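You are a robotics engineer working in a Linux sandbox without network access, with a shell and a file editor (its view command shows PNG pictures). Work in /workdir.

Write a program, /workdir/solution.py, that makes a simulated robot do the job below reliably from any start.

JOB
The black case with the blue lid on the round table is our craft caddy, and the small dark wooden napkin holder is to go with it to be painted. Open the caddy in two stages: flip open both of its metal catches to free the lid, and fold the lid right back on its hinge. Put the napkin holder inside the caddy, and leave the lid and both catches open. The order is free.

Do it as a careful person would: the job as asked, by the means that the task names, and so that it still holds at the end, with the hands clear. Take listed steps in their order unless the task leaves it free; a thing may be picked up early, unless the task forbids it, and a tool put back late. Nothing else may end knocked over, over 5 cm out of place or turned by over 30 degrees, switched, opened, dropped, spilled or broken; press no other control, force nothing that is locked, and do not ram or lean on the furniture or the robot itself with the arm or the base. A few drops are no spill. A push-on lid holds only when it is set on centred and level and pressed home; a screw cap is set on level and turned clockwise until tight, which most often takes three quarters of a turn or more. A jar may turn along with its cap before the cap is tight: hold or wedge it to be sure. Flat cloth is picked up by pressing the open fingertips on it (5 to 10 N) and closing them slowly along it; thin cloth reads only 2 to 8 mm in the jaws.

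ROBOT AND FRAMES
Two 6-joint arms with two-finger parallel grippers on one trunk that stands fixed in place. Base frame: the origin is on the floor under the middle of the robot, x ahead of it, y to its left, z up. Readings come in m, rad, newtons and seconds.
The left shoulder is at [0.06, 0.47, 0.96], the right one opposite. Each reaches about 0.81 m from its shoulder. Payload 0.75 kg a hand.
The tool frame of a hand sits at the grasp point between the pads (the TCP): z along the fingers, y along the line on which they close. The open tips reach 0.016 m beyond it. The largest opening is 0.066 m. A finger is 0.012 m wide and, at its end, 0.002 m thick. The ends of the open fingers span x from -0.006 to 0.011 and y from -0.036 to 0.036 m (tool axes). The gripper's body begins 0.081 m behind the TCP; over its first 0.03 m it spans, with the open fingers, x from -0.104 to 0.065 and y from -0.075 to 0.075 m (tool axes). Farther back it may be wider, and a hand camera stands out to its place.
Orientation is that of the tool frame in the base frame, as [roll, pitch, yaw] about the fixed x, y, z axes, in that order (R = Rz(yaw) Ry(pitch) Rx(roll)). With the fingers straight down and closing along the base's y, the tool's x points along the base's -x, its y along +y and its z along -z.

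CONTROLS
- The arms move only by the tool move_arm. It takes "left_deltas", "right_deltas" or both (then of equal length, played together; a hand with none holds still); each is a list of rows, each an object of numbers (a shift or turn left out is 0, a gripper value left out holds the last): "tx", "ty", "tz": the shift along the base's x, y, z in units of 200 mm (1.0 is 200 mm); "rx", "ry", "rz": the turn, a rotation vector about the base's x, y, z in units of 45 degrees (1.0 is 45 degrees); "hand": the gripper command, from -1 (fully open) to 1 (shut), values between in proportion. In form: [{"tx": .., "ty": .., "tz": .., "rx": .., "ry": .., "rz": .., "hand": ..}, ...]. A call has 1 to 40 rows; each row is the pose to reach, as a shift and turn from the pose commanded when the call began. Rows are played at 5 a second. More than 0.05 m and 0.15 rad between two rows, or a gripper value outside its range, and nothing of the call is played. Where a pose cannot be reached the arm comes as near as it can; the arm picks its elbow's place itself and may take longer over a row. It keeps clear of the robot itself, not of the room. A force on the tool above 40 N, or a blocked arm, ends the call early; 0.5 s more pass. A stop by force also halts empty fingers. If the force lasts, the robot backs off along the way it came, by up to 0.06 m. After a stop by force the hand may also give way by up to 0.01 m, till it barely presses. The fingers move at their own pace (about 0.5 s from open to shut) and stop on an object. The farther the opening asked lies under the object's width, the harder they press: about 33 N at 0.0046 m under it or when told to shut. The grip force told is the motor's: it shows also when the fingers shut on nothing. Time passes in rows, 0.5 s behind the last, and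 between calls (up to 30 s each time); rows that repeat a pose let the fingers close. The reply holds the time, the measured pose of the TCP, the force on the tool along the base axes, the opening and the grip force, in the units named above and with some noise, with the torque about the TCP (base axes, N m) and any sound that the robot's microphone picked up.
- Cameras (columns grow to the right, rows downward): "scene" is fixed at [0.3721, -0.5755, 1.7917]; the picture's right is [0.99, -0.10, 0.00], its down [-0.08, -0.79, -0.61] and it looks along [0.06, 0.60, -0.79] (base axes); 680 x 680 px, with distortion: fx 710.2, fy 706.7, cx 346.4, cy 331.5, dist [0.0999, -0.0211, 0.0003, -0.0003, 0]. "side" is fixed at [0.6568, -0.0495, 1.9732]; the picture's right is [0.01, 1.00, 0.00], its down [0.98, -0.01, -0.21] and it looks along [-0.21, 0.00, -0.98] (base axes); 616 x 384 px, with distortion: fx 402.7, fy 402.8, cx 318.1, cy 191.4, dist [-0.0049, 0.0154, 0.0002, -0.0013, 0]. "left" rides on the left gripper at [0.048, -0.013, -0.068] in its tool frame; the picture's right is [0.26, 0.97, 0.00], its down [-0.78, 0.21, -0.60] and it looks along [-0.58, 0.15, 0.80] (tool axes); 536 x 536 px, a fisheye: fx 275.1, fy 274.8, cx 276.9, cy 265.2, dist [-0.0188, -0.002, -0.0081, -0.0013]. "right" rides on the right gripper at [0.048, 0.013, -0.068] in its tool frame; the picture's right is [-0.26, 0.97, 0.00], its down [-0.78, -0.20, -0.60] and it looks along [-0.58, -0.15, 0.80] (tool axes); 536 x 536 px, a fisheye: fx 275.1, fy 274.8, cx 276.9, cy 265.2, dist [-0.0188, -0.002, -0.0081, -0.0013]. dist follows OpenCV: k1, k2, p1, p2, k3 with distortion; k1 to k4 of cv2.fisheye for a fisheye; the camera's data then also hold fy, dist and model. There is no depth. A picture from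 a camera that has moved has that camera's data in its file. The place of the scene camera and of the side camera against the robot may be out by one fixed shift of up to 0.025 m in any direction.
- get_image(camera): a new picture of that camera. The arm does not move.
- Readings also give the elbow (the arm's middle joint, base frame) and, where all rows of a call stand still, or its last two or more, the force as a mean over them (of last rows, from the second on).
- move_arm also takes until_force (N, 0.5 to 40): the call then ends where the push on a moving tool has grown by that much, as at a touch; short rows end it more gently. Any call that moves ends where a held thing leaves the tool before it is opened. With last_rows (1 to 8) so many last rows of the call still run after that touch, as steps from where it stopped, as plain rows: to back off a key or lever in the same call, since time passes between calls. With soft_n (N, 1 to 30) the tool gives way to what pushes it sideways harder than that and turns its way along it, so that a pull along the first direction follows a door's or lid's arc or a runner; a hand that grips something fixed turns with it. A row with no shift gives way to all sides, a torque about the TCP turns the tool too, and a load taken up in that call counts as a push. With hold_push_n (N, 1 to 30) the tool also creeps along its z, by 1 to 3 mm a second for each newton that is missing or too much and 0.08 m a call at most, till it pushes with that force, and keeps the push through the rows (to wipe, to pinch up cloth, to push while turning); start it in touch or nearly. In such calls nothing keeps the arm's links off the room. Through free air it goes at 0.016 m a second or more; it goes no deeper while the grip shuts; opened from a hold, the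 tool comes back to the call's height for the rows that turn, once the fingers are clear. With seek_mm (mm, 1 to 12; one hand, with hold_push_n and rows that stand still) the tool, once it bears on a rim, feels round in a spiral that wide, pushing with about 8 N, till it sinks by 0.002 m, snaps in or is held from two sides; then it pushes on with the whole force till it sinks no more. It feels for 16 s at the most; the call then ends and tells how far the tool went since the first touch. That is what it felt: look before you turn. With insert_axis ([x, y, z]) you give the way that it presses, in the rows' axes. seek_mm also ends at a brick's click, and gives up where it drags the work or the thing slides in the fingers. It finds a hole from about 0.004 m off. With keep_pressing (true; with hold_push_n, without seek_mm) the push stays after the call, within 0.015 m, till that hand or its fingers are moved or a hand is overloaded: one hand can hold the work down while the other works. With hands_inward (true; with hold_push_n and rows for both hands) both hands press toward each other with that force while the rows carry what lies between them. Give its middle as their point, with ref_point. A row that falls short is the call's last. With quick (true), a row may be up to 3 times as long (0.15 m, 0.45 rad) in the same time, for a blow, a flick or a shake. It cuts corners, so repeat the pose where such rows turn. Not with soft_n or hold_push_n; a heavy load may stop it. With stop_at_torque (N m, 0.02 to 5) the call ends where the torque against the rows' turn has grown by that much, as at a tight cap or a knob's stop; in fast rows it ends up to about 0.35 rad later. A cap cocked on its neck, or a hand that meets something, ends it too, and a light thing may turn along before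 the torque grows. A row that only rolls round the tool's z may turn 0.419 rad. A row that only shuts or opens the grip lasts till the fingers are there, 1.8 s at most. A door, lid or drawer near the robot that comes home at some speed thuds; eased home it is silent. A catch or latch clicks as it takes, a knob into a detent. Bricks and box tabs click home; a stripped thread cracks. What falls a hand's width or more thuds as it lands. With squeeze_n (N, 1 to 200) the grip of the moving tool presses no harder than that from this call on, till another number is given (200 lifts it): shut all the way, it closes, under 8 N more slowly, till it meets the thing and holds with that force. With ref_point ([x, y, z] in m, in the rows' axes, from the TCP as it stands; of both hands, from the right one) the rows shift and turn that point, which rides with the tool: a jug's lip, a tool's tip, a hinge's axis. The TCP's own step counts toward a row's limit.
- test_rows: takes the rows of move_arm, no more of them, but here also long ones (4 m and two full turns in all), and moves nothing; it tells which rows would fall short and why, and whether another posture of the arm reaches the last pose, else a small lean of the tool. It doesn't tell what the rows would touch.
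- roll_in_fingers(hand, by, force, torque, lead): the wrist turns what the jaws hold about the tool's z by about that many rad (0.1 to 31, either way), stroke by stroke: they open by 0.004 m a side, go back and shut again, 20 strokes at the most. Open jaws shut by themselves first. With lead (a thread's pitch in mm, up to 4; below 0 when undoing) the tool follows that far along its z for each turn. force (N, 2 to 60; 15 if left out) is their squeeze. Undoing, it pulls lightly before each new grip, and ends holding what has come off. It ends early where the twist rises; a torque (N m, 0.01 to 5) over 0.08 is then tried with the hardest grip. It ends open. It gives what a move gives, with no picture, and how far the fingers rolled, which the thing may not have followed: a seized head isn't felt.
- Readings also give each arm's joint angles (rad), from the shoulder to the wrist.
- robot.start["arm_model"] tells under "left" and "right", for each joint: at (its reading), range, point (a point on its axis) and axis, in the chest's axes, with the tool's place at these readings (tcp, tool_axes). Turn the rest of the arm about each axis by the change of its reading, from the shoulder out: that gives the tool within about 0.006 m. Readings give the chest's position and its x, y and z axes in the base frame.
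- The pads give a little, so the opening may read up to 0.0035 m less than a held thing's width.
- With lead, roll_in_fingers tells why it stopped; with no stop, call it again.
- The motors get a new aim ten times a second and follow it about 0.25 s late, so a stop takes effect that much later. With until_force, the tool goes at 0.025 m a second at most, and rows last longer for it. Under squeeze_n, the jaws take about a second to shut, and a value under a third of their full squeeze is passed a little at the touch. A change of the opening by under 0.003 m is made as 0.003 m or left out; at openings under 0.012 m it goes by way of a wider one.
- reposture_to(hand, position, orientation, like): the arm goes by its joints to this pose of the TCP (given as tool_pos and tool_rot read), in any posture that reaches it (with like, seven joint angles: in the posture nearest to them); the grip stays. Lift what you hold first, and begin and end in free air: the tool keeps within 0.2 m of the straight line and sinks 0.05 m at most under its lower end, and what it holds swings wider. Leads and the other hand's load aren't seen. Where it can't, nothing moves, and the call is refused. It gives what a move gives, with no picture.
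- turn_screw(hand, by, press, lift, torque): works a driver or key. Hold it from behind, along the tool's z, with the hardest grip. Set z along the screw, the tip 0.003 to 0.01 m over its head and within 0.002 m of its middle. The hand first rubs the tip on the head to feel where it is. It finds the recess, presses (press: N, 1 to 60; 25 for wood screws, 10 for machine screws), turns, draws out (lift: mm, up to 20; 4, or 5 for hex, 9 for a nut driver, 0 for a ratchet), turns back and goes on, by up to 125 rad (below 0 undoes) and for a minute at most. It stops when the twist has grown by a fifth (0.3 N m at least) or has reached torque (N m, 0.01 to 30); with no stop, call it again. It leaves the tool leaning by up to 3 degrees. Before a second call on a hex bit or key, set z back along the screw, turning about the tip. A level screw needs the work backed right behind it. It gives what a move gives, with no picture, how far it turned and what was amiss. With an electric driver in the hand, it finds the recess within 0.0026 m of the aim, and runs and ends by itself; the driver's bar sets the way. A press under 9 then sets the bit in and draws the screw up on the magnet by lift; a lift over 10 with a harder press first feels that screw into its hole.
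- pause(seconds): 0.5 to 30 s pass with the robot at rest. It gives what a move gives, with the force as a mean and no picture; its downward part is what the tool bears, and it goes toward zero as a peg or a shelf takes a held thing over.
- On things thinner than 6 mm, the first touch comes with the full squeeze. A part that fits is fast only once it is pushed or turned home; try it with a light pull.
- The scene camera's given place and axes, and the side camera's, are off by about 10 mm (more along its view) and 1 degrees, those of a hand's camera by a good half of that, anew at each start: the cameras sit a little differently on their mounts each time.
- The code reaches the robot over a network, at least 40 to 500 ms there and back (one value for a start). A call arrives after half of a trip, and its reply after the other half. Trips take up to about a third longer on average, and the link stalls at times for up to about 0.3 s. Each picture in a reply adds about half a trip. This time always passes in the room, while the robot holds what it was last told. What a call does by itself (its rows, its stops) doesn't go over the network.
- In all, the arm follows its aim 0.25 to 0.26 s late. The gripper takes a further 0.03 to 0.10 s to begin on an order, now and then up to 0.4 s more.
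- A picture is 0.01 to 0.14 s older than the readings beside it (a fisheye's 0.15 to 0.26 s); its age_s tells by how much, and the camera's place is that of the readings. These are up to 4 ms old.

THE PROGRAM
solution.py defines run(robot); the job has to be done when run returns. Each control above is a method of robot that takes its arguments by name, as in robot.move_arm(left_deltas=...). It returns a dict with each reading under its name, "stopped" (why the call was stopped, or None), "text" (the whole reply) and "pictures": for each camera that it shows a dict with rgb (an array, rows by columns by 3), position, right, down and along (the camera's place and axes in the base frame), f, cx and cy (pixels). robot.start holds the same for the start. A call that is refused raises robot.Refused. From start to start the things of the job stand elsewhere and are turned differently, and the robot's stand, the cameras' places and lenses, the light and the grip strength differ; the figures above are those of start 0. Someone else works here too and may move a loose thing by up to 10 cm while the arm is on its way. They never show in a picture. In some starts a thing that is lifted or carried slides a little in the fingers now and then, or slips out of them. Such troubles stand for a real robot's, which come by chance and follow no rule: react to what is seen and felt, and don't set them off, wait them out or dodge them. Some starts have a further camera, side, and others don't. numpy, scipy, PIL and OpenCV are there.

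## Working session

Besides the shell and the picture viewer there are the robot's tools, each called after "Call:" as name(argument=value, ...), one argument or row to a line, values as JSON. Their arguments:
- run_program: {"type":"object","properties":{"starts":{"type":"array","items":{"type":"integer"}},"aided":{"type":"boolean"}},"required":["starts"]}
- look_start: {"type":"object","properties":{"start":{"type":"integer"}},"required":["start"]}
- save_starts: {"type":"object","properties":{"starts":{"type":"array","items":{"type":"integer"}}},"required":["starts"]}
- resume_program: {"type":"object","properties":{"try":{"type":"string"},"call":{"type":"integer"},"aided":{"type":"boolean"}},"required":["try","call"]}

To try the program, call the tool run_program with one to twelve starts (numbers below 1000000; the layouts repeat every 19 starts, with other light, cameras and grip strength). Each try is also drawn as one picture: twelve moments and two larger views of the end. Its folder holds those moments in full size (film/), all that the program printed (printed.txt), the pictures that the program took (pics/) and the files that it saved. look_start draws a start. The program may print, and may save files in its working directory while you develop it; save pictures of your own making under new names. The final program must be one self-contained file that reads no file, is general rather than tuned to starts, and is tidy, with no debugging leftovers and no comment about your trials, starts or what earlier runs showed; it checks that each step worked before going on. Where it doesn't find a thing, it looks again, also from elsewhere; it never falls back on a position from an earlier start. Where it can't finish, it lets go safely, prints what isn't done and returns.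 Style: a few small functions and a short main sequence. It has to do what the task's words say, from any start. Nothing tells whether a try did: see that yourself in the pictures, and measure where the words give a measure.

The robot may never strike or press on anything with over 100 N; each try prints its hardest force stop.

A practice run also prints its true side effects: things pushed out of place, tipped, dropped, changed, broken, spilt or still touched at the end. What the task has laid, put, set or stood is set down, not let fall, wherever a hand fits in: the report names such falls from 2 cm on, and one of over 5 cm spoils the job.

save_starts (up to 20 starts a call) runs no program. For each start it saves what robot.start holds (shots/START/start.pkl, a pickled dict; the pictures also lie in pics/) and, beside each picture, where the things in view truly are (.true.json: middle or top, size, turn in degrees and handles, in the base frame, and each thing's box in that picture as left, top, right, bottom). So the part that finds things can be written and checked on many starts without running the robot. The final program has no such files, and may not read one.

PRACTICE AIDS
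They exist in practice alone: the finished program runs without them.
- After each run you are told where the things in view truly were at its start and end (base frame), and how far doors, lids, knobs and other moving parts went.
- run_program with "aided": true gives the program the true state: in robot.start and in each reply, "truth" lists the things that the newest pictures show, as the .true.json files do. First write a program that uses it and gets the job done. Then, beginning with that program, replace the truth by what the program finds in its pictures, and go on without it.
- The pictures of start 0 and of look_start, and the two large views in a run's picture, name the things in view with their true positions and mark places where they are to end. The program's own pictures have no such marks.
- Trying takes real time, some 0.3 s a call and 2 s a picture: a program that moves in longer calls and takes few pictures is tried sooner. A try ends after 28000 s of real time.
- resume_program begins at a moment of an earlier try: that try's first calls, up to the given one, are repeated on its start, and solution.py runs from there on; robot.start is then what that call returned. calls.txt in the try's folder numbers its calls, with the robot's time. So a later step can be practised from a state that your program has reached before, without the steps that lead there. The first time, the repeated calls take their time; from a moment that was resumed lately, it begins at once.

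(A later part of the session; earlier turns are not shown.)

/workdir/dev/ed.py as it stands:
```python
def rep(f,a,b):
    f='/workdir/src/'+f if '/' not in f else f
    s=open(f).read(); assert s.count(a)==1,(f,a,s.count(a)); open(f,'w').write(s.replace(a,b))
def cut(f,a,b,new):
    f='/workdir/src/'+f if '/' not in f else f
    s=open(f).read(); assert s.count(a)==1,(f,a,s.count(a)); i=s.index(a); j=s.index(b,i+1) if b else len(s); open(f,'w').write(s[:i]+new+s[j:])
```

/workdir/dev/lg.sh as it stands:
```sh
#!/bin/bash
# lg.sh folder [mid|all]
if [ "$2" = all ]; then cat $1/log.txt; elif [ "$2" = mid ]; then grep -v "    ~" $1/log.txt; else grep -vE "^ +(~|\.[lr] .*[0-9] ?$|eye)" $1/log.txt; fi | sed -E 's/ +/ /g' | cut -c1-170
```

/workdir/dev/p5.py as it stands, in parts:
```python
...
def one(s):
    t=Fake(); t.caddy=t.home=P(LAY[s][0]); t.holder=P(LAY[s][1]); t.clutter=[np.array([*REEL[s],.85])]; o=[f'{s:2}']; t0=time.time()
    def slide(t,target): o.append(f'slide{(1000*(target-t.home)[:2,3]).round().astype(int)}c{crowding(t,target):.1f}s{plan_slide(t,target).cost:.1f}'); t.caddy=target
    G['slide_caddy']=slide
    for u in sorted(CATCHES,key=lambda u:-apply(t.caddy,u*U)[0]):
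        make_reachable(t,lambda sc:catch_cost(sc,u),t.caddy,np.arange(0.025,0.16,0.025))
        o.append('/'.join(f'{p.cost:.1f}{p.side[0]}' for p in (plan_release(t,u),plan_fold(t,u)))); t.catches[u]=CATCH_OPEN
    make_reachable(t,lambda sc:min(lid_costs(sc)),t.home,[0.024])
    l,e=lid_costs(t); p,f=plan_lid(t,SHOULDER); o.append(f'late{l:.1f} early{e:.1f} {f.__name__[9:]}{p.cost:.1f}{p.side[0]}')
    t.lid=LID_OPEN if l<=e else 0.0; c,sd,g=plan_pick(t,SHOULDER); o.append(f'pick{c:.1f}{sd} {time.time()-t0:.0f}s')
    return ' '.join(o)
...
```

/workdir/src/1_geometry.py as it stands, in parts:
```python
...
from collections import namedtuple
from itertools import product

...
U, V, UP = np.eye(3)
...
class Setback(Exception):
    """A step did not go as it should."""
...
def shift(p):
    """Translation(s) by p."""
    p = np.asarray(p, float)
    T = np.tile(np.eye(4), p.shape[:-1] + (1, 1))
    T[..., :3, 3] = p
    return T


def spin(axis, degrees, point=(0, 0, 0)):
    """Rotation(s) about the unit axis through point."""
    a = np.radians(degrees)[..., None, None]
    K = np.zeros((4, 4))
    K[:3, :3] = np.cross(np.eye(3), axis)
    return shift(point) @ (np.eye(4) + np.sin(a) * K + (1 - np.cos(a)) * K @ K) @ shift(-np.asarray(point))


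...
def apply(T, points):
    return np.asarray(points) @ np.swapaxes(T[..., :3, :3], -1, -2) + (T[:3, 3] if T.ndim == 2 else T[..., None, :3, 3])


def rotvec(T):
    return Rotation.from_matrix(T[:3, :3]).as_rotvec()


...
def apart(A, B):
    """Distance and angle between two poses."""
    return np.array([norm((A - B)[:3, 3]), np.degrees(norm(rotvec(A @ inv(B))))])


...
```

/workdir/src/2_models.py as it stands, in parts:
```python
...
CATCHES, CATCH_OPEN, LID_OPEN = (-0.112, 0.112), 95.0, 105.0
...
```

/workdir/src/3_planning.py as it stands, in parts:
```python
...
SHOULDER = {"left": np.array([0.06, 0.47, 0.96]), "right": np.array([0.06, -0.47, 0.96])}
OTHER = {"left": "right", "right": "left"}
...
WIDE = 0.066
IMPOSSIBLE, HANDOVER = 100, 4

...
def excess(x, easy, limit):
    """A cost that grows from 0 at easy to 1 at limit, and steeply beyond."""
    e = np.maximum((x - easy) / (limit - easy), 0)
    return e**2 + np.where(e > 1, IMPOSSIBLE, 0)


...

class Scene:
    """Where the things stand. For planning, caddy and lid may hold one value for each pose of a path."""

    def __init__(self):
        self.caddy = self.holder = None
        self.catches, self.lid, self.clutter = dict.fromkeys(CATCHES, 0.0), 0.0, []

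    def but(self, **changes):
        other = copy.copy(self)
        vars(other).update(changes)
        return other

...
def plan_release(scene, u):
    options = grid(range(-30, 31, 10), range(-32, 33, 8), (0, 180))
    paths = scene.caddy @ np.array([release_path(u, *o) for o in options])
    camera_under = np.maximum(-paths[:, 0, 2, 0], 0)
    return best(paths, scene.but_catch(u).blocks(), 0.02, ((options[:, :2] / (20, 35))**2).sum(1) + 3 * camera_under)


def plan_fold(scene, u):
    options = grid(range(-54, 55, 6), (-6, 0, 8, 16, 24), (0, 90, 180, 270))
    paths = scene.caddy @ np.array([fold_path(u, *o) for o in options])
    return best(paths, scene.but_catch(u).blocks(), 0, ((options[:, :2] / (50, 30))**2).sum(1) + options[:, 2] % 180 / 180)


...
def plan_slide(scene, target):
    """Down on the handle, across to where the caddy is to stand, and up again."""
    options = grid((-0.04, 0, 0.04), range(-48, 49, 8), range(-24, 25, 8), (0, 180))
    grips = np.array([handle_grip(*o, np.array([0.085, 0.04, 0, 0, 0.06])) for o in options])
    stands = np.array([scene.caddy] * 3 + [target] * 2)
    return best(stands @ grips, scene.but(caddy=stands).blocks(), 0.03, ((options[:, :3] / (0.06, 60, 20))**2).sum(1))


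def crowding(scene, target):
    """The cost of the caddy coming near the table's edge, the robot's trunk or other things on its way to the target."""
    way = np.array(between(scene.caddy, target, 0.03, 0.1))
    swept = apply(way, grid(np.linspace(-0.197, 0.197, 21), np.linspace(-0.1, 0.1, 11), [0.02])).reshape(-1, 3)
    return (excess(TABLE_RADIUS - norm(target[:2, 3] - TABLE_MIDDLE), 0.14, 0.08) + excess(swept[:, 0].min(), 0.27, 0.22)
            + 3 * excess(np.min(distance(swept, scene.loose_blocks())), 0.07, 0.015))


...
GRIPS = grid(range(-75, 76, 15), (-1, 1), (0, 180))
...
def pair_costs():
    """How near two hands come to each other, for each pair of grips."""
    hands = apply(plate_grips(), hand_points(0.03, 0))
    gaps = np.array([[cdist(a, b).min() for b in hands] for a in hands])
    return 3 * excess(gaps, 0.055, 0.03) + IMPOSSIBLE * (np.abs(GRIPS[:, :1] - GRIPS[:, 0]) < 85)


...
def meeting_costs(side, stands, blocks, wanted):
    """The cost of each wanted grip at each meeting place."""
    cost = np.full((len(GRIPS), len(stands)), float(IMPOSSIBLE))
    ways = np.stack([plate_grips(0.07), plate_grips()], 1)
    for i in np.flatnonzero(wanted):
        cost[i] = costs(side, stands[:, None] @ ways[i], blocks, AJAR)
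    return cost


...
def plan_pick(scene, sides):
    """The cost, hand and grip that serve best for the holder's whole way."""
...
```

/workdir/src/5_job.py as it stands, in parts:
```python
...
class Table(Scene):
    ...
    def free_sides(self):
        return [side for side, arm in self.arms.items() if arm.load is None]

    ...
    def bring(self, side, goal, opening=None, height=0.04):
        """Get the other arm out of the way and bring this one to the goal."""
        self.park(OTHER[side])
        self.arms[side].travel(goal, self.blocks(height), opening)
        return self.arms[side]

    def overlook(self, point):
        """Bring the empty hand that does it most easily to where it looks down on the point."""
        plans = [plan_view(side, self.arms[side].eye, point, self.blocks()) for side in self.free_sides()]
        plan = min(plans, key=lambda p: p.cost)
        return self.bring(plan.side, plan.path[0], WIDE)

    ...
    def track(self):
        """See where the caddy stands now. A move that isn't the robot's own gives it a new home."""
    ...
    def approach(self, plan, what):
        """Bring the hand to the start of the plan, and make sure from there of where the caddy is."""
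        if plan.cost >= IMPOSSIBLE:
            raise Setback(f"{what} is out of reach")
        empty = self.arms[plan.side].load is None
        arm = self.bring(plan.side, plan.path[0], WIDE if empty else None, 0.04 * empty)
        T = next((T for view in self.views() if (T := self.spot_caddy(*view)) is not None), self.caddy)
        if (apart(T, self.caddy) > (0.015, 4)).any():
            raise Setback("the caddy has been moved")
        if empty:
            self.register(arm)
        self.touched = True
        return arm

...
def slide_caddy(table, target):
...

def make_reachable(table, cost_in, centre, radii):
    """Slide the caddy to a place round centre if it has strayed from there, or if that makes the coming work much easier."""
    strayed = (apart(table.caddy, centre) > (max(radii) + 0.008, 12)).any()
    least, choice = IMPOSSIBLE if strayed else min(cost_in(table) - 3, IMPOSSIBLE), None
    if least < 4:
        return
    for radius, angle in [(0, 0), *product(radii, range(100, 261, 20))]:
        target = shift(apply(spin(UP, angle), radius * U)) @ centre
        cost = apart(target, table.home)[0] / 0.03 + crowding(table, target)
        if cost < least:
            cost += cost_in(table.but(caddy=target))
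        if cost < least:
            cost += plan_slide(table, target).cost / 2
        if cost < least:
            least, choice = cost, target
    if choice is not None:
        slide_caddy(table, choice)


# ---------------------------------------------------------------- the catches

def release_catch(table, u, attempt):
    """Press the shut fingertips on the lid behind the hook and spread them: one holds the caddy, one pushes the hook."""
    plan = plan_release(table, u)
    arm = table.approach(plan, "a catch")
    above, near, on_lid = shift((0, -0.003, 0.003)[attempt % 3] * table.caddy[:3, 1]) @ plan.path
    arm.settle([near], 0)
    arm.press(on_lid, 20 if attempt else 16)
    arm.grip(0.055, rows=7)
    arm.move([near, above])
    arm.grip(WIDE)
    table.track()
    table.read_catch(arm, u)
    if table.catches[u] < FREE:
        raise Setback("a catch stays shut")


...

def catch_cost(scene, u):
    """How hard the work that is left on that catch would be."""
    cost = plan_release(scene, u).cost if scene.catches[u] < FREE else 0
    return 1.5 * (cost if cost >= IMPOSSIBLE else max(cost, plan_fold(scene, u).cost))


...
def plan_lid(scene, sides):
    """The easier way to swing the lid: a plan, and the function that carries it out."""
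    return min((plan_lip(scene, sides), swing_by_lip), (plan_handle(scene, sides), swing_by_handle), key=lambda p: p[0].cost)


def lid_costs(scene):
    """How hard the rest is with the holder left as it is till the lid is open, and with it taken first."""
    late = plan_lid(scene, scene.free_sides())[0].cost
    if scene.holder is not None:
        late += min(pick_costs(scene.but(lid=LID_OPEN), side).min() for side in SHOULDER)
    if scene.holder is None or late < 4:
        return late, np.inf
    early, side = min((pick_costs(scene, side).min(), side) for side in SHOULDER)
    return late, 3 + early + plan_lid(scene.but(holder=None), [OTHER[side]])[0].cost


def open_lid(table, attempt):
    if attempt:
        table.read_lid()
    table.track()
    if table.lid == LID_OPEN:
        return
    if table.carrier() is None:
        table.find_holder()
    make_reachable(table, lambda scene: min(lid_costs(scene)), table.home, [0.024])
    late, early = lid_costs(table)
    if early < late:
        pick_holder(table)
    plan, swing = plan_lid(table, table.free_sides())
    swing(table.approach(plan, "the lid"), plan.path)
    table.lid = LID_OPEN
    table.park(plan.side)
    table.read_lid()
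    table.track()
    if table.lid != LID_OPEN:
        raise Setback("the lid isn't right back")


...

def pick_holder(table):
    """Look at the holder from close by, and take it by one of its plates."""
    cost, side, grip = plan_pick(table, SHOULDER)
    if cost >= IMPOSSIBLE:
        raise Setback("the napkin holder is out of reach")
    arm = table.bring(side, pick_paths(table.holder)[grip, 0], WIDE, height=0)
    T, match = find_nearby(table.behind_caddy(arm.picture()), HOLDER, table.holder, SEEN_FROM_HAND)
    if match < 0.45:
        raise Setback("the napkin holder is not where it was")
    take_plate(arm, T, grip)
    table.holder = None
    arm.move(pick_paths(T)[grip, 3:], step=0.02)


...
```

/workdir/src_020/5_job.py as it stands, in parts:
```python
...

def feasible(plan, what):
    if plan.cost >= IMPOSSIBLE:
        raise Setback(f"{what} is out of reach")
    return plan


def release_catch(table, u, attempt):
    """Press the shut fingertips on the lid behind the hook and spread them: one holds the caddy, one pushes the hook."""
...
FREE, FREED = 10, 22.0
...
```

```bash
cd /workdir && dev/lg.sh runs/020_start18 | grep -vE "route|register|holder m" | cut -c1-130 | tail -42
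```

```text
 catches [95.0, 22.0] TRUE 95 17 -0 too[0.508, -0.198, 0.891]-138.0/0 nap[0.475, 0.3, 0.867]103.0/0
== fold_catch #58 0.112
 plan a catch right cost 0.2 z [-0.1 0.14 -0.98] d0.519
 > stopped in row 20 (right hand): the force on the tool passed its limit at 43 N (the readings are from after the stop); the comm
 .r #66 n28 tip[ 114 -127 180] F[-1 -2 -1] w0.0 d0.467 stopped in row 20 (right hand): the force on the tool passed its limit at 4
 > stopped in row 6 (right hand): the force on the tool passed its limit at 43 N (the readings are from after the stop); the comma
 .r #67 n13 tip[ 112 -128 180] F[-4 -4 -3] w0.0 d0.458 stopped in row 6 (right hand): the force on the tool passed its limit at 43
PRINT Setback: the right arm is blocked.
 track m0.72 (0.478,-0.176,-148) away 141 TRUE 95 18 -0 too[0.478, -0.179, 0.891]-148.0/0 nap[0.475, 0.3, 0.867]103.0/0
== fold_catch #68 0.112
 plan a catch right cost 0.3 z [-0.21 0.14 -0.97] d0.521
 track m0.74 (0.478,-0.177,-148) away 141 TRUE 95 95 -0 too[0.478, -0.179, 0.891]-148.0/0 nap[0.475, 0.3, 0.867]103.0/0
 catches [95.0, 22.0] TRUE 95 95 -0 too[0.478, -0.179, 0.891]-148.0/0 nap[0.475, 0.3, 0.867]103.0/0
== open_lid #79 0
 track m0.77 (0.478,-0.177,-148) away 141 TRUE 95 95 -0 too[0.478, -0.179, 0.891]-148.0/0 nap[0.475, 0.3, 0.867]103.0/0
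== slide_caddy #81
 track m0.71 (0.562,-0.101,-148) away 34 TRUE 95 95 -0 too[0.563, -0.105, 0.891]-149.0/0 nap[0.475, 0.3, 0.867]103.0/0
 plan the lid right cost 2.8 z [-0.53 0. -0.85] d0.562
== swing_by_handle #97
 > heard: click
 > stopped in row 10 (right hand): the held thing left the tool; the commanded pose is now the measured one
 .r #104 n22 tip[ 28 81 253] F[3 0 0] w0.0 d0.549 stopped in row 10 (right hand): the held thing left the tool; the commanded pose
 lid 0.0 TRUE 95 95 -0 too[0.564, -0.105, 0.891]-149.0/0 nap[0.475, 0.3, 0.867]103.0/0
 track m0.74 (0.563,-0.102,-148) away 33 TRUE 95 95 -0 too[0.564, -0.105, 0.891]-149.0/0 nap[0.475, 0.3, 0.867]103.0/0
PRINT Setback: the lid isn't right back.
== open_lid #112 1
 track m0.74 (0.563,-0.102,-148) away 33 TRUE 95 95 -0 too[0.564, -0.105, 0.891]-149.0/0 nap[0.475, 0.3, 0.867]103.0/0
== slide_caddy #114
 track m0.71 (0.571,-0.099,-148) away 25 TRUE 95 95 -0 too[0.572, -0.102, 0.891]-148.0/0 nap[0.475, 0.3, 0.867]103.0/0
 plan the lid right cost 3.4 z [-0.53 0. -0.85] d0.573
== swing_by_handle #127
 lid 105.0 TRUE 95 95 105 too[0.574, -0.096, 0.891]-150.0/0 nap[0.475, 0.3, 0.867]103.0/0
 track m0.69 (0.573,-0.092,-149) away 24 TRUE 95 95 105 too[0.574, -0.096, 0.891]-150.0/0 nap[0.475, 0.3, 0.867]103.0/0
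 track m0.68 (0.573,-0.092,-149) away 24 TRUE 95 95 105 too[0.574, -0.096, 0.891]-150.0/0 nap[0.475, 0.3, 0.867]103.0/0
== pick_holder #144
 pick (np.float64(8.764146711173758), 'left', np.int64(7)) [-60. 1. 180.]
 gripped 6.2 TRUE 95 95 105 too[0.574, -0.096, 0.891]-150.0/0 nap[0.474, 0.299, 0.868]102.0/0
== hand_over #154
 gripped 6.2 TRUE 95 95 105 too[0.574, -0.096, 0.891]-150.0/0 nap[0.418, -0.075, 1.03]89.0/3
== set_down #167
 plan the inside of the caddy right cost 0.2 z [-0.68 0.18 -0.71] d0.523
END TRUE 95 95 105 too[0.574, -0.096, 0.891]-150.0/0 nap[0.594, -0.093, 0.871]11.0/0 cpu 29s
```

```bash
cd /workdir/dev && cat > ch.py <<'E'
from ed import *
import re
f='3_planning.py'
rep(f,'IMPOSSIBLE, HANDOVER = 100, 4','IMPOSSIBLE, HANDOVER = np.inf, 4')
rep(f,'''    """A cost that grows from 0 at easy to 1 at limit, and steeply beyond."""
    e = np.maximum((x - easy) / (limit - easy), 0)
    return e**2 + np.where(e > 1, IMPOSSIBLE, 0)''','''    """A cost that grows from 0 at easy to 1 at the limit of what is possible."""
    e = np.maximum((x - easy) / (limit - easy), 0)
    return np.where(e > 1, IMPOSSIBLE, e**2)''')
rep(f,'return 3 * excess(gaps, 0.055, 0.03) + IMPOSSIBLE * (np.abs(GRIPS[:, :1] - GRIPS[:, 0]) < 85)','return np.where(np.abs(GRIPS[:, :1] - GRIPS[:, 0]) < 85, IMPOSSIBLE, 3 * excess(gaps, 0.055, 0.03))')
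rep(f,'float(IMPOSSIBLE))','IMPOSSIBLE)')
f='5_job.py'
rep(f,'''        plan = min(plans, key=lambda p: p.cost)
        return self.bring(''','''        plan = feasible(min(plans, key=lambda p: p.cost), "a good place to look from")
        return self.bring(''')
rep(f,'''        if plan.cost >= IMPOSSIBLE:
            raise Setback(f"{what} is out of reach")
        empty = self.arms[plan.side].load is None''','''        empty = self.arms[feasible(plan, what).side].load is None''')
rep('3_planning.py','class Scene:','''def feasible(plan, what):
    if plan.cost == IMPOSSIBLE:
        raise Setback(f"{what} is out of reach")
    return plan


class Scene:''')
cut(f,'def make_reachable(','# ---------------------------------------------------------------- the catches','''def make_reachable(table, cost_in, centre, radii, turns):
    """Slide the caddy to a place round centre if it has strayed from there, or if that makes the coming work much easier."""
    strayed = (apart(table.caddy, centre) > (max(radii) + 0.008, max(turns) + 5)).any()
    least, choice = IMPOSSIBLE if strayed else cost_in(table) - 3, None
    if least < 4:
        return
    for turn, (radius, angle) in product(turns, [(0, 0), *product(radii, range(100, 261, 20))]):
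        target = shift(apply(spin(UP, angle), radius * U)) @ centre @ spin(UP, turn)
        cost = (apart(target, table.home) / (0.03, 10)).sum() + crowding(table, target)
        if cost < least:
            cost += plan_slide(table, target).cost / 2
        if cost < least:
            cost += cost_in(table.but(caddy=target), least - cost)
        if cost < least:
            least, choice = cost, target
    if choice is not None:
        slide_caddy(table, choice)


''')
rep(f,'cost_in(table) - 3','cost_in(table, IMPOSSIBLE) - 3')
cut(f,'def catch_cost(','    if table.catches[u] < FREE:\n        release','''def catch_cost(u, scene, limit):
    """How hard the work that is left on that catch would be, if that is under the limit."""
    cost = 1.5 * plan_release(scene, u).cost if scene.catches[u] < FREE else 0
    return max(cost, 1.5 * plan_fold(scene, u).cost) if cost < limit else cost


def open_catch(table, attempt, u):
    table.track()
    make_reachable(table, partial(catch_cost, u), table.caddy, np.arange(0.025, 0.16, 0.025), [0])
''')
rep('1_geometry.py','from itertools','from functools import partial\nfrom itertools')
cut(f,'def lid_costs(','def open_lid(','''def lid_first_cost(scene, limit):
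    cost = plan_lid(scene, scene.free_sides())[0].cost
    if cost < limit and scene.holder is not None:
        cost += plan_pick(scene.but(lid=LID_OPEN), SHOULDER)[0] / 4
    return cost


def holder_first_cost(scene, limit):
    """How hard the rest is if one hand takes the holder out of the lid's way first; and that hand."""
    options = [(IMPOSSIBLE, None)]
    for side in SHOULDER if scene.holder is not None and limit > 4 else ():
        cost = 4 + plan_lid(scene.but(holder=None), [OTHER[side]])[0].cost
        options.append((cost + plan_pick(scene, [side])[0] / 4 if cost < limit else cost, side))
    return min(options, key=lambda o: o[0])


def lid_cost(scene, limit):
    cost = lid_first_cost(scene, limit)
    return min(cost, holder_first_cost(scene, min(cost, limit))[0])


''')
cut(f,'    make_reachable(table, lambda scene: min(','    plan, swing','''    make_reachable(table, lid_cost, table.home, [0.026], [0, -14, 14])
    late = lid_first_cost(table, IMPOSSIBLE)
    early, side = holder_first_cost(table, late)
    if early < late:
        pick_holder(table, [side])
''')
rep(f,'def pick_holder(table):','def pick_holder(table, sides):')
rep(f,'''plan_pick(table, SHOULDER)
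    if cost >= IMPOSSIBLE:''','''plan_pick(table, sides)
    if cost == IMPOSSIBLE:''')
rep(f,'''        pick_holder(table)
    arm =''','''        pick_holder(table, SHOULDER)
    arm =''')
f='/workdir/dev/p5.py'
rep(f,"make_reachable(t,lambda sc:catch_cost(sc,u),t.caddy,np.arange(0.025,0.16,0.025))","make_reachable(t,partial(catch_cost,u),t.caddy,np.arange(0.025,0.16,0.025),[0])")
rep(f,"make_reachable(t,lambda sc:min(lid_costs(sc)),t.home,[0.024])","make_reachable(t,lid_cost,t.home,[0.026],[0,-14,14])")
rep(f,"l,e=lid_costs(t);","l=lid_first_cost(t,np.inf); e=holder_first_cost(t,l)[0];")
rep(f,"astype(int)}c{","astype(int)}t{np.degrees(rotvec(target@inv(t.home))[2]):.0f}c{")
E
python ch.py; ./mk.sh; OMP_NUM_THREADS=1 python p5.py
```

```text
 0 2.3r/0.6r 0.2r/0.1r late2.9 earlyinf lip0.4r pick9.8left 3s
 1 slide[-70 -26]t-0c0.2s1.5 1.9r/0.5r 0.2r/0.1r slide[-24  -9]t-0c0.0s1.0 late1.7 earlyinf lip0.6r pick4.4left 18s
 2 slide[-38  32]t0c0.7s1.0 3.6l/0.6l 1.8r/0.2l slide[0 0]t0c0.1s1.0 late1.9 earlyinf handle1.0r pick3.7left 11s
 3 slide[-141  -51]t0c0.0s2.1 1.3r/0.5r 0.1r/0.1r slide[-20 -17]t0c0.0s1.4 late4.0 early5.6 lip1.6r pick10.0left 34s
 4 1.6r/0.4r 0.5r/0.1r late3.0 earlyinf lip0.9r pick8.7left 4s
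 5 slide[-70  26]t-0c0.2s1.2 2.1l/0.6l 0.2l/0.1l slide[0 0]t-14c0.0s0.9 late1.4 earlyinf lip1.1l pick1.1left 22s
 6 slide[-94 -34]t0c0.0s4.0 1.4r/0.3r 0.8r/0.1r slide[-20 -17]t0c0.0s2.7 late4.7 early5.8 lip1.8r pick11.5left 42s
 7 slide[-117  -43]t0c0.0s0.3 1.6r/1.6r 0.0r/0.2r slide[0 0]t0c0.0s0.3 late3.5 earlyinf handle1.0r pick10.3left 32s
 8 slide[-141  -51]t0c0.7s1.9 2.0r/0.6r 0.0r/0.1r slide[-24  -9]t0c0.6s1.2 late4.1 early5.6 lip1.6r pick10.1left 30s
 9 slide[-47 -17]t-0c0.9s0.2 1.0r/5.0r 0.0r/0.9r slide[0 0]t-0c0.1s0.1 late2.4 earlyinf handle0.2r pick9.1left 35s
10 slide[-117  -43]t0c0.4s1.5 1.9r/0.6r 0.1r/0.1r slide[-24   9]t0c0.0s1.3 late2.8 earlyinf lip1.4r pick5.5left 30s
11 slide[-50 -87]t-0c0.0s0.4 2.6r/1.0r 0.0r/0.1r slide[0 0]t-14c0.0s0.4 late3.0 earlyinf handle0.9r pick8.6left 45s
12 1.4l/0.3l 0.7r/0.3r late2.0 earlyinf lip1.2r pick3.2left 2s
13 slide[-94 -34]t0c0.1s1.0 2.7r/0.2r 1.5l/0.5r slide[-26   0]t-14c0.5s1.0 late1.4 earlyinf lip1.3l pick0.5left 26s
14 slide[ -63 -108]t0c0.9s1.9 4.5r/1.0r 0.3r/0.1r slide[-13 -23]t-14c0.4s1.9 late1.5 earlyinf handle0.6l pick3.8left 28s
15 3.0r/0.3r 5.7r/1.0r late5.5 early6.6 lip2.6r pick11.8left 9s
16 slide[-50 -87]t-0c0.8s0.3 1.2r/4.3r 0.0r/0.6r slide[0 0]t-0c0.1s0.3 late2.5 earlyinf handle0.3r pick8.8left 35s
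17 slide[-141   51]t0c1.1s4.8 2.2l/0.6l 0.3l/0.1l slide[-5 26]t-14c0.2s2.1 late3.8 earlyinf lip3.3l pick2.2left 31s
18 slide[-115  -96]t-0c0.7s1.0 3.1r/1.5r 0.0r/0.2r slide[-26   0]t-14c0.2s0.9 late5.0 early6.8 handle2.8r pick8.8left 49s
```

Call:
run_program(
  starts=[9,2,3,14],
  aided=true,
)

```text
start 9: the program ran to its end; ended at 265 s after 143 calls; force stops 0; side effects: none; picture: runs/021_start9/film.png
truly, at the start (base frame, m): left catch of the tool box middle [0.641, -0.207, 0.987], turned to 0.0 degrees (shut 0.0, open 95.0); right catch of the tool box middle [0.424, -0.151, 0.987], turned to 0.0 degrees (shut 0.0, open 95.0); tool box lid middle [0.505, -0.286, 0.997], turned to -0.0 degrees (shut 0.0, open 105.0); napkin holder middle [0.528, 0.26, 0.867], turned -69.0 degrees; tool box middle [0.505, -0.287, 0.891], turned 166.0 degrees; blue reel of thread middle [0.546, -0.5, 0.85], turned 90.0 degrees; table window left curtain middle [0.603, 0.716, 1.288], slid to 0.0 (shut 0.0, open 0.2)
truly, at the end (base frame, m): left catch of the tool box middle [0.629, -0.139, 0.93], turned to 95.0 degrees (shut 0.0, open 95.0); right catch of the tool box middle [0.411, -0.086, 0.93], turned to 95.0 degrees (shut 0.0, open 95.0); tool box lid middle [0.441, -0.442, 1.047], turned to 105.0 degrees (shut 0.0, open 105.0); napkin holder middle [0.483, -0.251, 0.871], turned 167.0 degrees; tool box middle [0.482, -0.272, 0.891], turned 167.0 degrees; table window left curtain middle [0.603, 0.716, 1.288], slid to 0.0 (shut 0.0, open 0.2)
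truly, parts that move: left catch of the tool box turns from 0 (shut) to 95 (open) degrees: 0 at the start, 0 to 95 on the way, 95 at the end; right catch of the tool box turns from 0 (shut) to 95 (open) degrees: 0 at the start, 0 to 95 on the way, 95 at the end; tool box lid turns from 0 (shut) to 105 (open) degrees: -0 at the start, -0 to 105 on the way, 105 at the end; table window left curtain slides from 0 (shut) to 200 (open) mm: 0 at the start, 0 to 0 on the way, 0 at the end
Setback: a catch is out of reach.

start 2: the program ran to its end; ended at 242 s after 132 calls; force stops 0; side effects: none; picture: runs/021_start2/film.png
truly, at the start (base frame, m): left catch of the tool box middle [0.562, 0.134, 0.987], turned to -0.0 degrees (shut 0.0, open 95.0); right catch of the tool box middle [0.352, 0.055, 0.987], turned to -0.0 degrees (shut 0.0, open 95.0); tool box lid middle [0.496, -0.009, 0.997], turned to -0.0 degrees (shut 0.0, open 105.0); napkin holder middle [0.516, 0.269, 0.867], turned -104.0 degrees; tool box middle [0.496, -0.01, 0.891], turned -159.0 degrees; blue reel of thread middle [0.5, -0.378, 0.85], turned 90.0 degrees
truly, at the end (base frame, m): left catch of the tool box middle [0.536, 0.193, 0.954], turned to 68.3 degrees (shut 0.0, open 95.0); right catch of the tool box middle [0.322, 0.127, 0.93], turned to 95.0 degrees (shut 0.0, open 95.0); tool box lid middle [0.535, -0.16, 1.047], turned to 105.0 degrees (shut 0.0, open 105.0); napkin holder middle [0.539, 0.006, 0.871], turned -11.0 degrees; tool box middle [0.48, 0.006, 0.891], turned -162.0 degrees
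truly, parts that move: left catch of the tool box turns from 0 (shut) to 95 (open) degrees: -0 at the start, -0 to 95 on the way, 68.3 at the end; right catch of the tool box turns from 0 (shut) to 95 (open) degrees: -0 at the start, -0 to 95 on the way, 95 at the end; tool box lid turns from 0 (shut) to 105 (open) degrees: -0 at the start, -0 to 105 on the way, 105 at the end
Setback: a catch stays shut.

start 3: the program ran to its end; ended at 278 s after 128 calls; force stops 0; side effects: none; picture: runs/021_start3/film.png
truly, at the start (base frame, m): left catch of the tool box middle [0.504, -0.229, 0.987], turned to -0.0 degrees (shut 0.0, open 95.0); right catch of the tool box middle [0.723, -0.277, 0.987], turned to -0.0 degrees (shut 0.0, open 95.0); tool box lid middle [0.637, -0.145, 0.997], turned to -0.0 degrees (shut 0.0, open 105.0); napkin holder middle [0.549, 0.182, 0.867], turned -88.0 degrees; tool box middle [0.637, -0.144, 0.891], turned -12.0 degrees
truly, at the end (base frame, m): left catch of the tool box middle [0.464, -0.297, 0.93], turned to 95.0 degrees (shut 0.0, open 95.0); right catch of the tool box middle [0.683, -0.344, 0.93], turned to 95.0 degrees (shut 0.0, open 95.0); tool box lid middle [0.644, 0.011, 1.047], turned to 105.0 degrees (shut 0.0, open 105.0); napkin holder middle [0.636, -0.168, 0.871], turned -176.0 degrees; tool box middle [0.607, -0.16, 0.891], turned -12.0 degrees
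truly, parts that move: left catch of the tool box turns from 0 (shut) to 95 (open) degrees: -0 at the start, -0 to 95 on the way, 95 at the end; right catch of the tool box turns from 0 (shut) to 95 (open) degrees: -0 at the start, -0 to 95 on the way, 95 at the end; tool box lid turns from 0 (shut) to 105 (open) degrees: -0 at the start, -0 to 105 on the way, 105 at the end

start 14: the program ran to its end; ended at 289 s after 156 calls; force stops 0; side effects: none; picture: runs/021_start14/film.png
truly, at the start (base frame, m): left catch of the tool box middle [0.395, -0.038, 0.987], turned to -0.0 degrees (shut 0.0, open 95.0); right catch of the tool box middle [0.617, -0.01, 0.987], turned to -0.0 degrees (shut 0.0, open 95.0); tool box lid middle [0.492, 0.086, 0.997], turned to -0.0 degrees (shut 0.0, open 105.0); napkin holder middle [0.573, 0.325, 0.867], turned -168.0 degrees; tool box middle [0.492, 0.087, 0.891], turned 7.0 degrees; blue reel of thread middle [0.5, -0.369, 0.85], turned 90.0 degrees
truly, at the end (base frame, m): left catch of the tool box middle [0.348, -0.05, 0.93], turned to 95.0 degrees (shut 0.0, open 95.0); right catch of the tool box middle [0.571, -0.079, 0.93], turned to 95.0 degrees (shut 0.0, open 95.0); tool box lid middle [0.503, 0.272, 1.047], turned to 105.0 degrees (shut 0.0, open 105.0); napkin holder middle [0.573, 0.325, 0.867], turned -168.0 degrees; tool box middle [0.481, 0.099, 0.891], turned -7.0 degrees
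truly, parts that move: left catch of the tool box turns from 0 (shut) to 95 (open) degrees: -0 at the start, -0 to 95 on the way, 95 at the end; right catch of the tool box turns from 0 (shut) to 95 (open) degrees: -0 at the start, -0 to 95 on the way, 95 at the end; tool box lid turns from 0 (shut) to 105 (open) degrees: -0 at the start, -0 to 105 on the way, 105 at the end
Setback: a catch stays shut.
Setback: the napkin holder is out of reach.
Setback: the napkin holder is out of reach.
Setback: the napkin holder is out of reach.
Setback: the napkin holder is out of reach.
Setback: the napkin holder is out of reach.
Setback: the napkin holder is out of reach.
Not done: the napkin holder is not in the caddy.
```

```bash
cd /workdir && dev/lg.sh runs/021_start2 | cut -c1-150; echo; dev/lg.sh runs/021_start14 | cut -c1-150 | head -75
```

```text
 register r #9 m0.94 off[24.5 1. -0.3] z[-0.2 0.3 0.2 -0.7 0.3 0. ]
 survey (0.499,-0.013,-159) ['scene', 'side'] [array([ 491., -367.])] TRUE -0 -0 -0 too[0.496, -0.01, 0.891]-159.0/0 nap[0.516, 0.269, 0.867]-104.0/0
 holder m0.84 (0.520,0.266,76) z0.830 TRUE -0 -0 -0 too[0.496, -0.01, 0.891]-159.0/0 nap[0.516, 0.269, 0.867]-104.0/0
 track m0.82 (0.499,-0.013,-159) away 0 TRUE -0 -0 -0 too[0.496, -0.01, 0.891]-159.0/0 nap[0.516, 0.269, 0.867]-104.0/0
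== slide_caddy #11
 plan the caddy's handle right cost 1.0 z [-0.64 -0. -0.77] d0.541
 register r #14 m0.84 off[ 2. -1.4 -0. ] z[-0.1 0.3 0.2 -1.3 -0.1 0.7]
 pressed 4 above -2.3 tip[ 33 -1 181] F[0 1 7];
 track m0.80 (0.470,0.007,-161) away 36 TRUE -0 -0 -0 too[0.466, 0.01, 0.891]-162.0/0 nap[0.516, 0.269, 0.867]-104.0/0
== release_catch #22 -0.112 0
 plan a catch left cost 5.3 z [-0.54 0.12 -0.83] d0.578
 register l #27 m0.94 off[-2.3 -2.7 -2. ] z[-1. 0.1 -0.2 1.5 -1.8 -1.2]
 pressed 16 above -0.3 tip[-113 -71 182] F[ 15 -14 14];
 track m0.62 (0.471,0.005,-162) away 34 TRUE 18 -0 -0 too[0.467, 0.008, 0.891]-162.0/0 nap[0.516, 0.269, 0.867]-104.0/0
 register l #35 m0.93 off[-1.4 -1.3 -1.1] z[-1.2 0.2 -0.1 1.6 -1.8 -1.4]
 catches [22.0, 0.0]
== fold_catch #35 -0.112
 plan a catch left cost 1.0 z [-0.41 0.37 -0.83] d0.541
 register l #38 m0.70 off[-2.3 -1.2 -0.9] z[-1.2 0.1 0. 1.6 -2.1 -1.5]
 track m0.72 (0.471,0.004,-162) away 33 TRUE 95 -0 -0 too[0.468, 0.007, 0.891]-162.0/0 nap[0.516, 0.269, 0.867]-104.0/0
 register l #46 m0.68 off[-1.8 -1. -1.2] z[-1.2 0. 0.1 1.5 -2.3 -1.5]
 catches [22.0, 0.0]
 track m0.73 (0.471,0.004,-162) away 33 TRUE 95 -0 -0 too[0.468, 0.007, 0.891]-162.0/0 nap[0.516, 0.269, 0.867]-104.0/0
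== release_catch #47 0.112 0
 plan a catch right cost 1.8 z [-0.49 -0.25 -0.83] d0.557
 register r #51 m0.89 off[-0.2 -2.4 -0.5] z[-0.1 0.2 0.3 -1.2 -0.1 0.7]
 pressed 16 above -0.5 tip[101 -74 182] F[ 1 6 18];
 track m0.80 (0.471,0.004,-162) away 33 TRUE 95 0 -0 too[0.468, 0.007, 0.891]-162.0/0 nap[0.516, 0.269, 0.867]-104.0/0
 register r #61 m0.86 off[-0.7 -2.4 -1.1] z[-0.1 0.2 0.4 -1.2 -0.2 0.6]
 catches [95.0, 0.0]
PRINT Setback: a catch stays shut.
 track m0.80 (0.471,0.004,-162) away 33 TRUE 95 0 -0 too[0.468, 0.007, 0.891]-162.0/0 nap[0.516, 0.269, 0.867]-104.0/0
== release_catch #62 0.112 1
 plan a catch right cost 1.8 z [-0.49 -0.25 -0.83] d0.557
 register r #65 m0.89 off[-0.5 -2. -0.8] z[-0.1 0.1 0.5 -1.2 -0.2 0.6]
 pressed 20 above -0.8 tip[ 99 -78 181] F[ 0 5 23];
 track m0.76 (0.472,0.002,-162) away 31 TRUE 95 20 -0 too[0.469, 0.005, 0.891]-162.0/0 nap[0.516, 0.269, 0.867]-104.0/0
 register r #72 m0.86 off[-0.5 -2.2 -0.9] z[-0.1 0. 0.6 -1.2 -0.3 0.6]
 catches [95.0, 22.0]
== fold_catch #72 0.112
 plan a catch left cost 0.3 z [ 0. 0.28 -0.96] d0.522
 register l #76 m0.69 off[-2. -3.8 -0.7] z[-1.2 0. 0.2 1.5 -2.4 -1.6]
 track m0.79 (0.474,0.001,-161) away 29 TRUE 95 95 -0 too[0.471, 0.004, 0.891]-161.0/0 nap[0.516, 0.269, 0.867]-104.0/0
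 register l #85 m0.66 off[-1.8 -2.9 -0.3] z[-1.2 0. 0.2 1.5 -2.5 -1.6]
 catches [95.0, 22.0]
== open_lid #85 0
 track m0.81 (0.474,0.001,-161) away 29 TRUE 95 95 -0 too[0.471, 0.004, 0.891]-161.0/0 nap[0.516, 0.269, 0.867]-104.0/0
 holder m0.84 (0.520,0.266,75) z0.830 TRUE 95 95 -0 too[0.471, 0.004, 0.891]-161.0/0 nap[0.516, 0.269, 0.867]-104.0/0
 pick 3.1 left [-60. 1. 180.]
 pick 3.1 left [-60. 1. 180.]
 plan the lid right cost 1.0 z [-0.64 0. -0.77] d0.540
 register r #91 m0.91 off[ 2. -0.9 0.3] z[-0.1 -0. 0.7 -1.2 -0.4 0.6]
== swing_by_handle #91
 pressed 4 above -0.8 tip[ 31 3 182] F[13 20 6];
 lid 105.0 TRUE 95 95 105 too[0.48, 0.006, 0.891]-162.0/0 nap[0.516, 0.269, 0.867]-104.0/0
 track m0.65 (0.484,0.003,-162) away 23 TRUE 95 95 105 too[0.48, 0.006, 0.891]-162.0/0 nap[0.516, 0.269, 0.867]-104.0/0
 track m0.65 (0.484,0.003,-162) away 23 TRUE 95 95 105 too[0.48, 0.006, 0.891]-162.0/0 nap[0.516, 0.269, 0.867]-104.0/0
 holder m0.83 (0.520,0.266,75) z0.830 TRUE 95 95 105 too[0.48, 0.006, 0.891]-162.0/0 nap[0.516, 0.269, 0.867]-104.0/0
== pick_holder #111
 pick 3.2 left [-60. 1. 180.]
 nearby #113 m0.90 [-3.8 -0.6 -1.8] [0.7 0.5 0.4] TRUE 95 95 105 too[0.48, 0.006, 0.891]-162.0/0 nap[0.516, 0.269, 0.867]-104.0/0
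 plan the inside of the caddy left cost 2.4 z [-0.75 0.43 -0.5 ] d0.559
== set_down #123
 pressed 5 above -1.8 tip[-26 31 49] F[ 1 -2 8];
END TRUE 68 95 105 too[0.48, 0.006, 0.891]-162.0/0 nap[0.539, 0.006, 0.871]-11.0/0 cpu 19s

 register l #9 m0.92 off[13.6 11.1 -0. ] z[-0.3 0.3 0.2 0.5 1.7 0.6]
 survey (0.485,0.088,6) ['scene', 'side'] [] TRUE -0 -0 -0 too[0.492, 0.087, 0.891]7.0/0 nap[0.573, 0.325, 0.867]-168.0/0
 holder m0.16 (0.295,0.486,116) z0.830 TRUE -0 -0 -0 too[0.492, 0.087, 0.891]7.0/0 nap[0.573, 0.325, 0.867]-168.0/0
 holder m0.70 (0.570,0.324,14) z0.830 TRUE -0 -0 -0 too[0.492, 0.087, 0.891]7.0/0 nap[0.573, 0.325, 0.867]-168.0/0
 track m0.89 (0.485,0.088,6) away 0 TRUE -0 -0 -0 too[0.492, 0.087, 0.891]7.0/0 nap[0.573, 0.325, 0.867]-168.0/0
== slide_caddy #12
 plan the caddy's handle left cost 3.9 z [ 0.53 -0.34 -0.77] d0.577
 register l #16 m0.89 off[-0.5 1.2 -0.5] z[-0.7 0.1 0.3 0.9 1.2 0.3]
 pressed 4 above 10.1 tip[-34 -5 193] F[-12 12 4];
 track m0.83 (0.465,-0.047,10) away 137 TRUE -0 -0 -0 too[0.474, -0.049, 0.891]11.0/0 nap[0.573, 0.325, 0.867]-168.0/0
== release_catch #27 0.112 0
 plan a catch right cost 7.2 z [ 0.54 0.12 -0.83] d0.588
 register r #33 m0.65 off[-6.8 1.7 -2. ] z[ 1.1 -0.4 0.1 -2.2 0. 1.6]
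 pressed 16 above 1.8 tip[113 -67 184] F[11 6 10];
 track m0.66 (0.465,-0.047,10) away 136 TRUE -0 0 -0 too[0.474, -0.048, 0.891]11.0/0 nap[0.573, 0.325, 0.867]-168.0/0
 register r #40 m0.66 off[-5.7 -0.7 -2. ] z[ 1.4 -0.6 0.3 -2.4 -0.1 1.8]
 catches [0.0, 0.0]
PRINT Setback: a catch stays shut.
 track m0.66 (0.465,-0.047,10) away 136 TRUE -0 0 -0 too[0.474, -0.048, 0.891]11.0/0 nap[0.573, 0.325, 0.867]-168.0/0
== release_catch #41 0.112 1
 plan a catch right cost 7.2 z [ 0.54 0.12 -0.83] d0.588
 register r #44 m0.72 off[-5.8 -0.7 -2. ] z[ 1.6 -0.7 0.5 -2.7 -0.2 2.1]
 pressed 20 above 2.9 tip[111 -73 185] F[19 14 15];
 track m0.66 (0.466,-0.048,10) away 137 TRUE -0 11 -0 too[0.475, -0.05, 0.891]10.0/0 nap[0.573, 0.325, 0.867]-168.0/0
 register r #55 m0.66 off[-4. -1. -1.6] z[ 1.6 -0.8 0.6 -2.8 -0.2 2.1]
 catches [0.0, 12.0]
== fold_catch #55 0.112
 plan a catch right cost 1.5 z [ 0.59 0.22 -0.78] d0.559
 register r #58 m0.50 off[-2.6 -3.7 0.3] z[ 1.6 -0.9 0.8 -2.7 -0.3 2.1]
 track m0.63 (0.467,-0.048,10) away 137 TRUE -0 95 -0 too[0.475, -0.05, 0.891]10.0/0 nap[0.573, 0.325, 0.867]-168.0/0
 register r #67 m0.59 off[-2.4 -2. -0. ] z[ 1.6 -1. 1. -2.7 -0.3 2.1]
 catches [0.0, 22.0]
 track m0.67 (0.467,-0.048,10) away 137 TRUE -0 95 -0 too[0.475, -0.05, 0.891]10.0/0 nap[0.573, 0.325, 0.867]-168.0/0
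== release_catch #68 -0.112 0
 plan a catch right cost 0.4 z [ 0.28 -0.18 -0.94] d0.529
 register r #71 m0.88 off[-8. 7.3 -6.2] z[ 1.6 -1. 1. -2.6 -0.4 2.1]
 pressed 16 above -0.1 tip[-103 -75 181] F[-2 3 25];
 track m0.79 (0.471,-0.040,8) away 129 TRUE 26 95 -0 too[0.479, -0.041, 0.891]9.0/0 nap[0.573, 0.325, 0.867]-168.0/0
 register r #80 m0.85 off[-8. 7.7 -5.7] z[ 1.6 -0.9 0.9 -2.5 -0.4 2.2]
 catches [22.0, 95.0]
== fold_catch #80 -0.112
 plan a catch right cost 0.2 z [ 0.1 0.14 -0.98] d0.523
 register r #83 m0.82 off[-4.1 6.5 -1.9] z[ 1.7 -1. 1.1 -2.6 -0.6 2.4]
 track m0.79 (0.471,-0.040,8) away 129 TRUE 95 95 -0 too[0.479, -0.041, 0.891]9.0/0 nap[0.573, 0.325, 0.867]-168.0/0
 register r #92 m0.80 off[-4. 6.1 -1.5] z[ 1.8 -1. 1.2 -2.6 -0.7 2.5]
 catches [22.0, 95.0]
== open_lid #92 0
 track m0.83 (0.471,-0.040,8) away 129 TRUE 95 95 -0 too[0.479, -0.041, 0.891]9.0/0 nap[0.573, 0.325, 0.867]-168.0/0
 holder m0.82 (0.569,0.322,13) z0.830 TRUE 95 95 -0 too[0.479, -0.041, 0.891]9.0/0 nap[0.573, 0.325, 0.867]-168.0/0
 pick inf None None
 pick inf None None
 pick inf None None
 pick inf None None
 pick inf None None
 pick inf None None
 pick inf None None
 pick inf None None
 pick inf None None
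 pick inf None None
 pick inf None None
 pick 1.4 left [45. 1. 0.]
 pick inf None None
 pick inf None None
 pick 1.4 left [45. -1. 0.]
 pick inf None None
 pick inf None None
 pick 1.4 left [45. -1. 0.]
 pick inf None None
 pick inf None None
 pick 1.6 left [45. -1. 0.]
 pick inf None None
 pick inf None None
 pick 1.8 left [45. -1. 0.]
 pick inf None None
 pick inf None None
```

```bash
cd /workdir && for s in 2 14 3 9; do echo "--- $s"; dev/lg.sh runs/021_start$s mid | grep -A1 -E "pressed (16|20)|plan a catch" | grep -A1 -B2 -E "pressed" | grep -E "pressed|n9" | cut -c1-100; done; echo; dev/lg.sh runs/021_start14 | grep -v "pick " | cut -c1-150 | sed -n '48,66p'; dev/lg.sh runs/021_start2 all | tail -52 | cut -c1-110 | grep -v "~err"
```

```text
--- 2
 .r #23 n9 tip[101 233 353] F[9 8 7] w49.9 d0.531 
 pressed 16 above -0.3 tip[-113 -71 182] F[ 15 -14 14];
 .l #31 n9 tip[-118 -76 187] F[-2 5 4] w54.1 d0.567 
 pressed 16 above -0.5 tip[101 -74 182] F[ 1 6 18];
 .r #57 n9 tip[102 -79 188] F[1 3 2] w54.3 d0.524 
 pressed 20 above -0.8 tip[ 99 -78 181] F[ 0 5 23];
 .r #68 n9 tip[ 99 -79 183] F[2 4 2] w8.1 d0.524 
--- 14
 pressed 16 above 1.8 tip[113 -67 184] F[11 6 10];
 .r #36 n9 tip[117 -74 189] F[ 4 -1 2] w54.9 d0.580 
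 pressed 20 above 2.9 tip[111 -73 185] F[19 14 15];
 .r #51 n9 tip[113 -76 190] F[10 6 7] w55.1 d0.575 
 pressed 16 above -0.1 tip[-103 -75 181] F[-2 3 25];
 .r #76 n9 tip[-99 -81 185] F[ -7 -13 17] w53.0 d0.503 
--- 3
 pressed 16 above -0.2 tip[122 -75 182] F[ 4 5 19];
 .r #28 n9 tip[127 -83 187] F[-3 -4 16] w54.0 d0.549 
 pressed 16 above -0.5 tip[-105 -75 180] F[ 3 5 26];
 .r #54 n9 tip[-103 -81 184] F[-5 -6 20] w53.6 d0.479 
--- 9
 pressed 16 above -0.6 tip[-122 -74 181] F[ 4 4 20];
 .r #29 n9 tip[-120 -84 188] F[14 12 22] w53.4 d0.522 
 pressed 16 above -1.1 tip[118 -75 178] F[ 0 -1 24];
 .r #68 n9 tip[120 -85 185] F[ 5 10 26] w53.4 d0.461 

 track m0.83 (0.471,-0.040,8) away 129 TRUE 95 95 -0 too[0.479, -0.041, 0.891]9.0/0 nap[0.573, 0.325, 0.867]-168.0/0
 holder m0.82 (0.569,0.322,13) z0.830 TRUE 95 95 -0 too[0.479, -0.041, 0.891]9.0/0 nap[0.573, 0.325, 0.867]-168.0/0
== slide_caddy #94
 plan the caddy's handle left cost 3.5 z [ 0.53 -0.34 -0.77] d0.570
 register l #98 m0.91 off[-1.5 1.4 -1.7] z[-0.7 0.1 0.5 1.1 1. 0.2]
 pressed 4 above 10.3 tip[-37 -4 193] F[-14 19 2];
 track m0.83 (0.469,0.060,-6) away 32 TRUE 95 95 -0 too[0.477, 0.059, 0.891]-6.0/0 nap[0.573, 0.325, 0.867]-168.0/0
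 plan the lid left cost 0.6 z [ 0.53 -0.18 -0.83] d0.530
 register l #110 m0.76 off[-0.4 1.7 -0.7] z[-0.7 0.1 0.5 1.1 1.1 0.2]
== swing_by_handle #110
 pressed 4 above 4.1 tip[ 5 -3 186] F[-14 13 1];
 lid 105.0 TRUE 95 95 105 too[0.481, 0.099, 0.891]-7.0/0 nap[0.573, 0.325, 0.867]-168.0/0
 track m0.63 (0.475,0.099,-8) away 15 TRUE 95 95 105 too[0.481, 0.099, 0.891]-7.0/0 nap[0.573, 0.325, 0.867]-168.0/0
 track m0.63 (0.475,0.099,-8) away 15 TRUE 95 95 105 too[0.481, 0.099, 0.891]-7.0/0 nap[0.573, 0.325, 0.867]-168.0/0
 holder m0.06 (0.641,0.199,105) z0.830 TRUE 95 95 105 too[0.481, 0.099, 0.891]-7.0/0 nap[0.573, 0.325, 0.867]-168.0/0
 holder m0.07 (0.656,0.188,135) z0.830 TRUE 95 95 105 too[0.481, 0.099, 0.891]-7.0/0 nap[0.573, 0.325, 0.867]-168.0/0
 holder m0.88 (0.566,0.325,12) z0.824 TRUE 95 95 105 too[0.481, 0.099, 0.891]-7.0/0 nap[0.573, 0.325, 0.867]-168.0/0
== pick_holder #127
PRINT Setback: the napkin holder is out of reach.
 .r #106 n2 tip[346 388 459] F[ 2 2 -9] w65.8 d0.522 
 .r #107 n2 tip[333 382 451] F[-2 1 6] w65.8 d0.520 
 lid 105.0 TRUE 95 95 105 too[0.48, 0.006, 0.891]-162.0/0 nap[0.516, 0.269, 0.867]-104.0/0
 track m0.65 (0.484,0.003,-162) away 23 TRUE 95 95 105 too[0.48, 0.006, 0.891]-162.0/0 nap[0.516, 0.269, 0.867
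 track m0.65 (0.484,0.003,-162) away 23 TRUE 95 95 105 too[0.48, 0.006, 0.891]-162.0/0 nap[0.516, 0.269, 0.867
 holder m0.83 (0.520,0.266,75) z0.830 TRUE 95 95 105 too[0.48, 0.006, 0.891]-162.0/0 nap[0.516, 0.269, 0.867]-
== pick_holder #111
 pick 3.2 left [-60. 1. 180.]
 ~route l legs 1 gap min 54 ends 74 54
 .l #112 n21 tip[-140 -309 127] F[-13 1 1] w65.8 d0.522 
 nearby #113 m0.90 [-3.8 -0.6 -1.8] [0.7 0.5 0.4] TRUE 95 95 105 too[0.48, 0.006, 0.891]-162.0/0 nap[0.516, 0.
 .l #114 n6 tip[-132 -302 69] F[-5 -1 3] w39.8 d0.507 
 .l #115 n2 tip[-132 -301 69] F[-18 -2 2] w39.8 d0.508 
 .l #116 n2 tip[-132 -300 69] F[ 3 2 -8] w39.8 d0.508 
 .l #117 n2 tip[-134 -300 71] F[-1 -1 -8] w39.8 d0.510 
 .l #118 n5 tip[-110 -261 46] F[3 1 5] w39.8 d0.495 
 .l #119 n3 tip[-110 -260 45] F[3 2 3] w6.2 d0.494 
 .l #120 n3 tip[-109 -260 80] F[ 0 0 -10] w6.2 d0.499 
 plan the inside of the caddy left cost 2.4 z [-0.75 0.43 -0.5 ] d0.559
 ~route l legs 4 gap min -11 ends -11 42
 .l #122 n55 tip[-25 29 197] F[-13 19 -4] w6.2 d0.559 
== set_down #123
 .l #124 n9 tip[-22 35 80] F[ 1 -3 5] w6.2 d0.532 
 .l #125 n2 tip[-26 31 76] F[ 3 -1 4] w6.2 d0.531 
 .l #126 n4 tip[-25 30 48] F[ 1 -3 6] w6.2 d0.528 
 .l #127 n2 tip[-26 31 49] F[ 1 -2 8] w6.2 d0.528 
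 pressed 5 above -1.8 tip[-26 31 49] F[ 1 -2 8];
 .l #128 n2 tip[-26 31 48] F[ 6 -11 4] w6.2 d0.527 
 .l #129 n4 tip[-25 29 43] F[-1 0 3] w30.4 d0.525 
 .l #130 n10 tip[-23 31 193] F[ 1 -1 -8] w30.4 d0.558 
 ~route l legs 1 gap min 75 ends 106 75
 .l #131 n10 tip[-132 -229 343] F[ 16 -11 9] w30.4 d0.543 
 .l #132 n13 tip[ 52 -506 455] F[ 6 -2 12] w66.0 d0.520 
END TRUE 68 95 105 too[0.48, 0.006, 0.891]-162.0/0 nap[0.539, 0.006, 0.871]-11.0/0 cpu 19s
```

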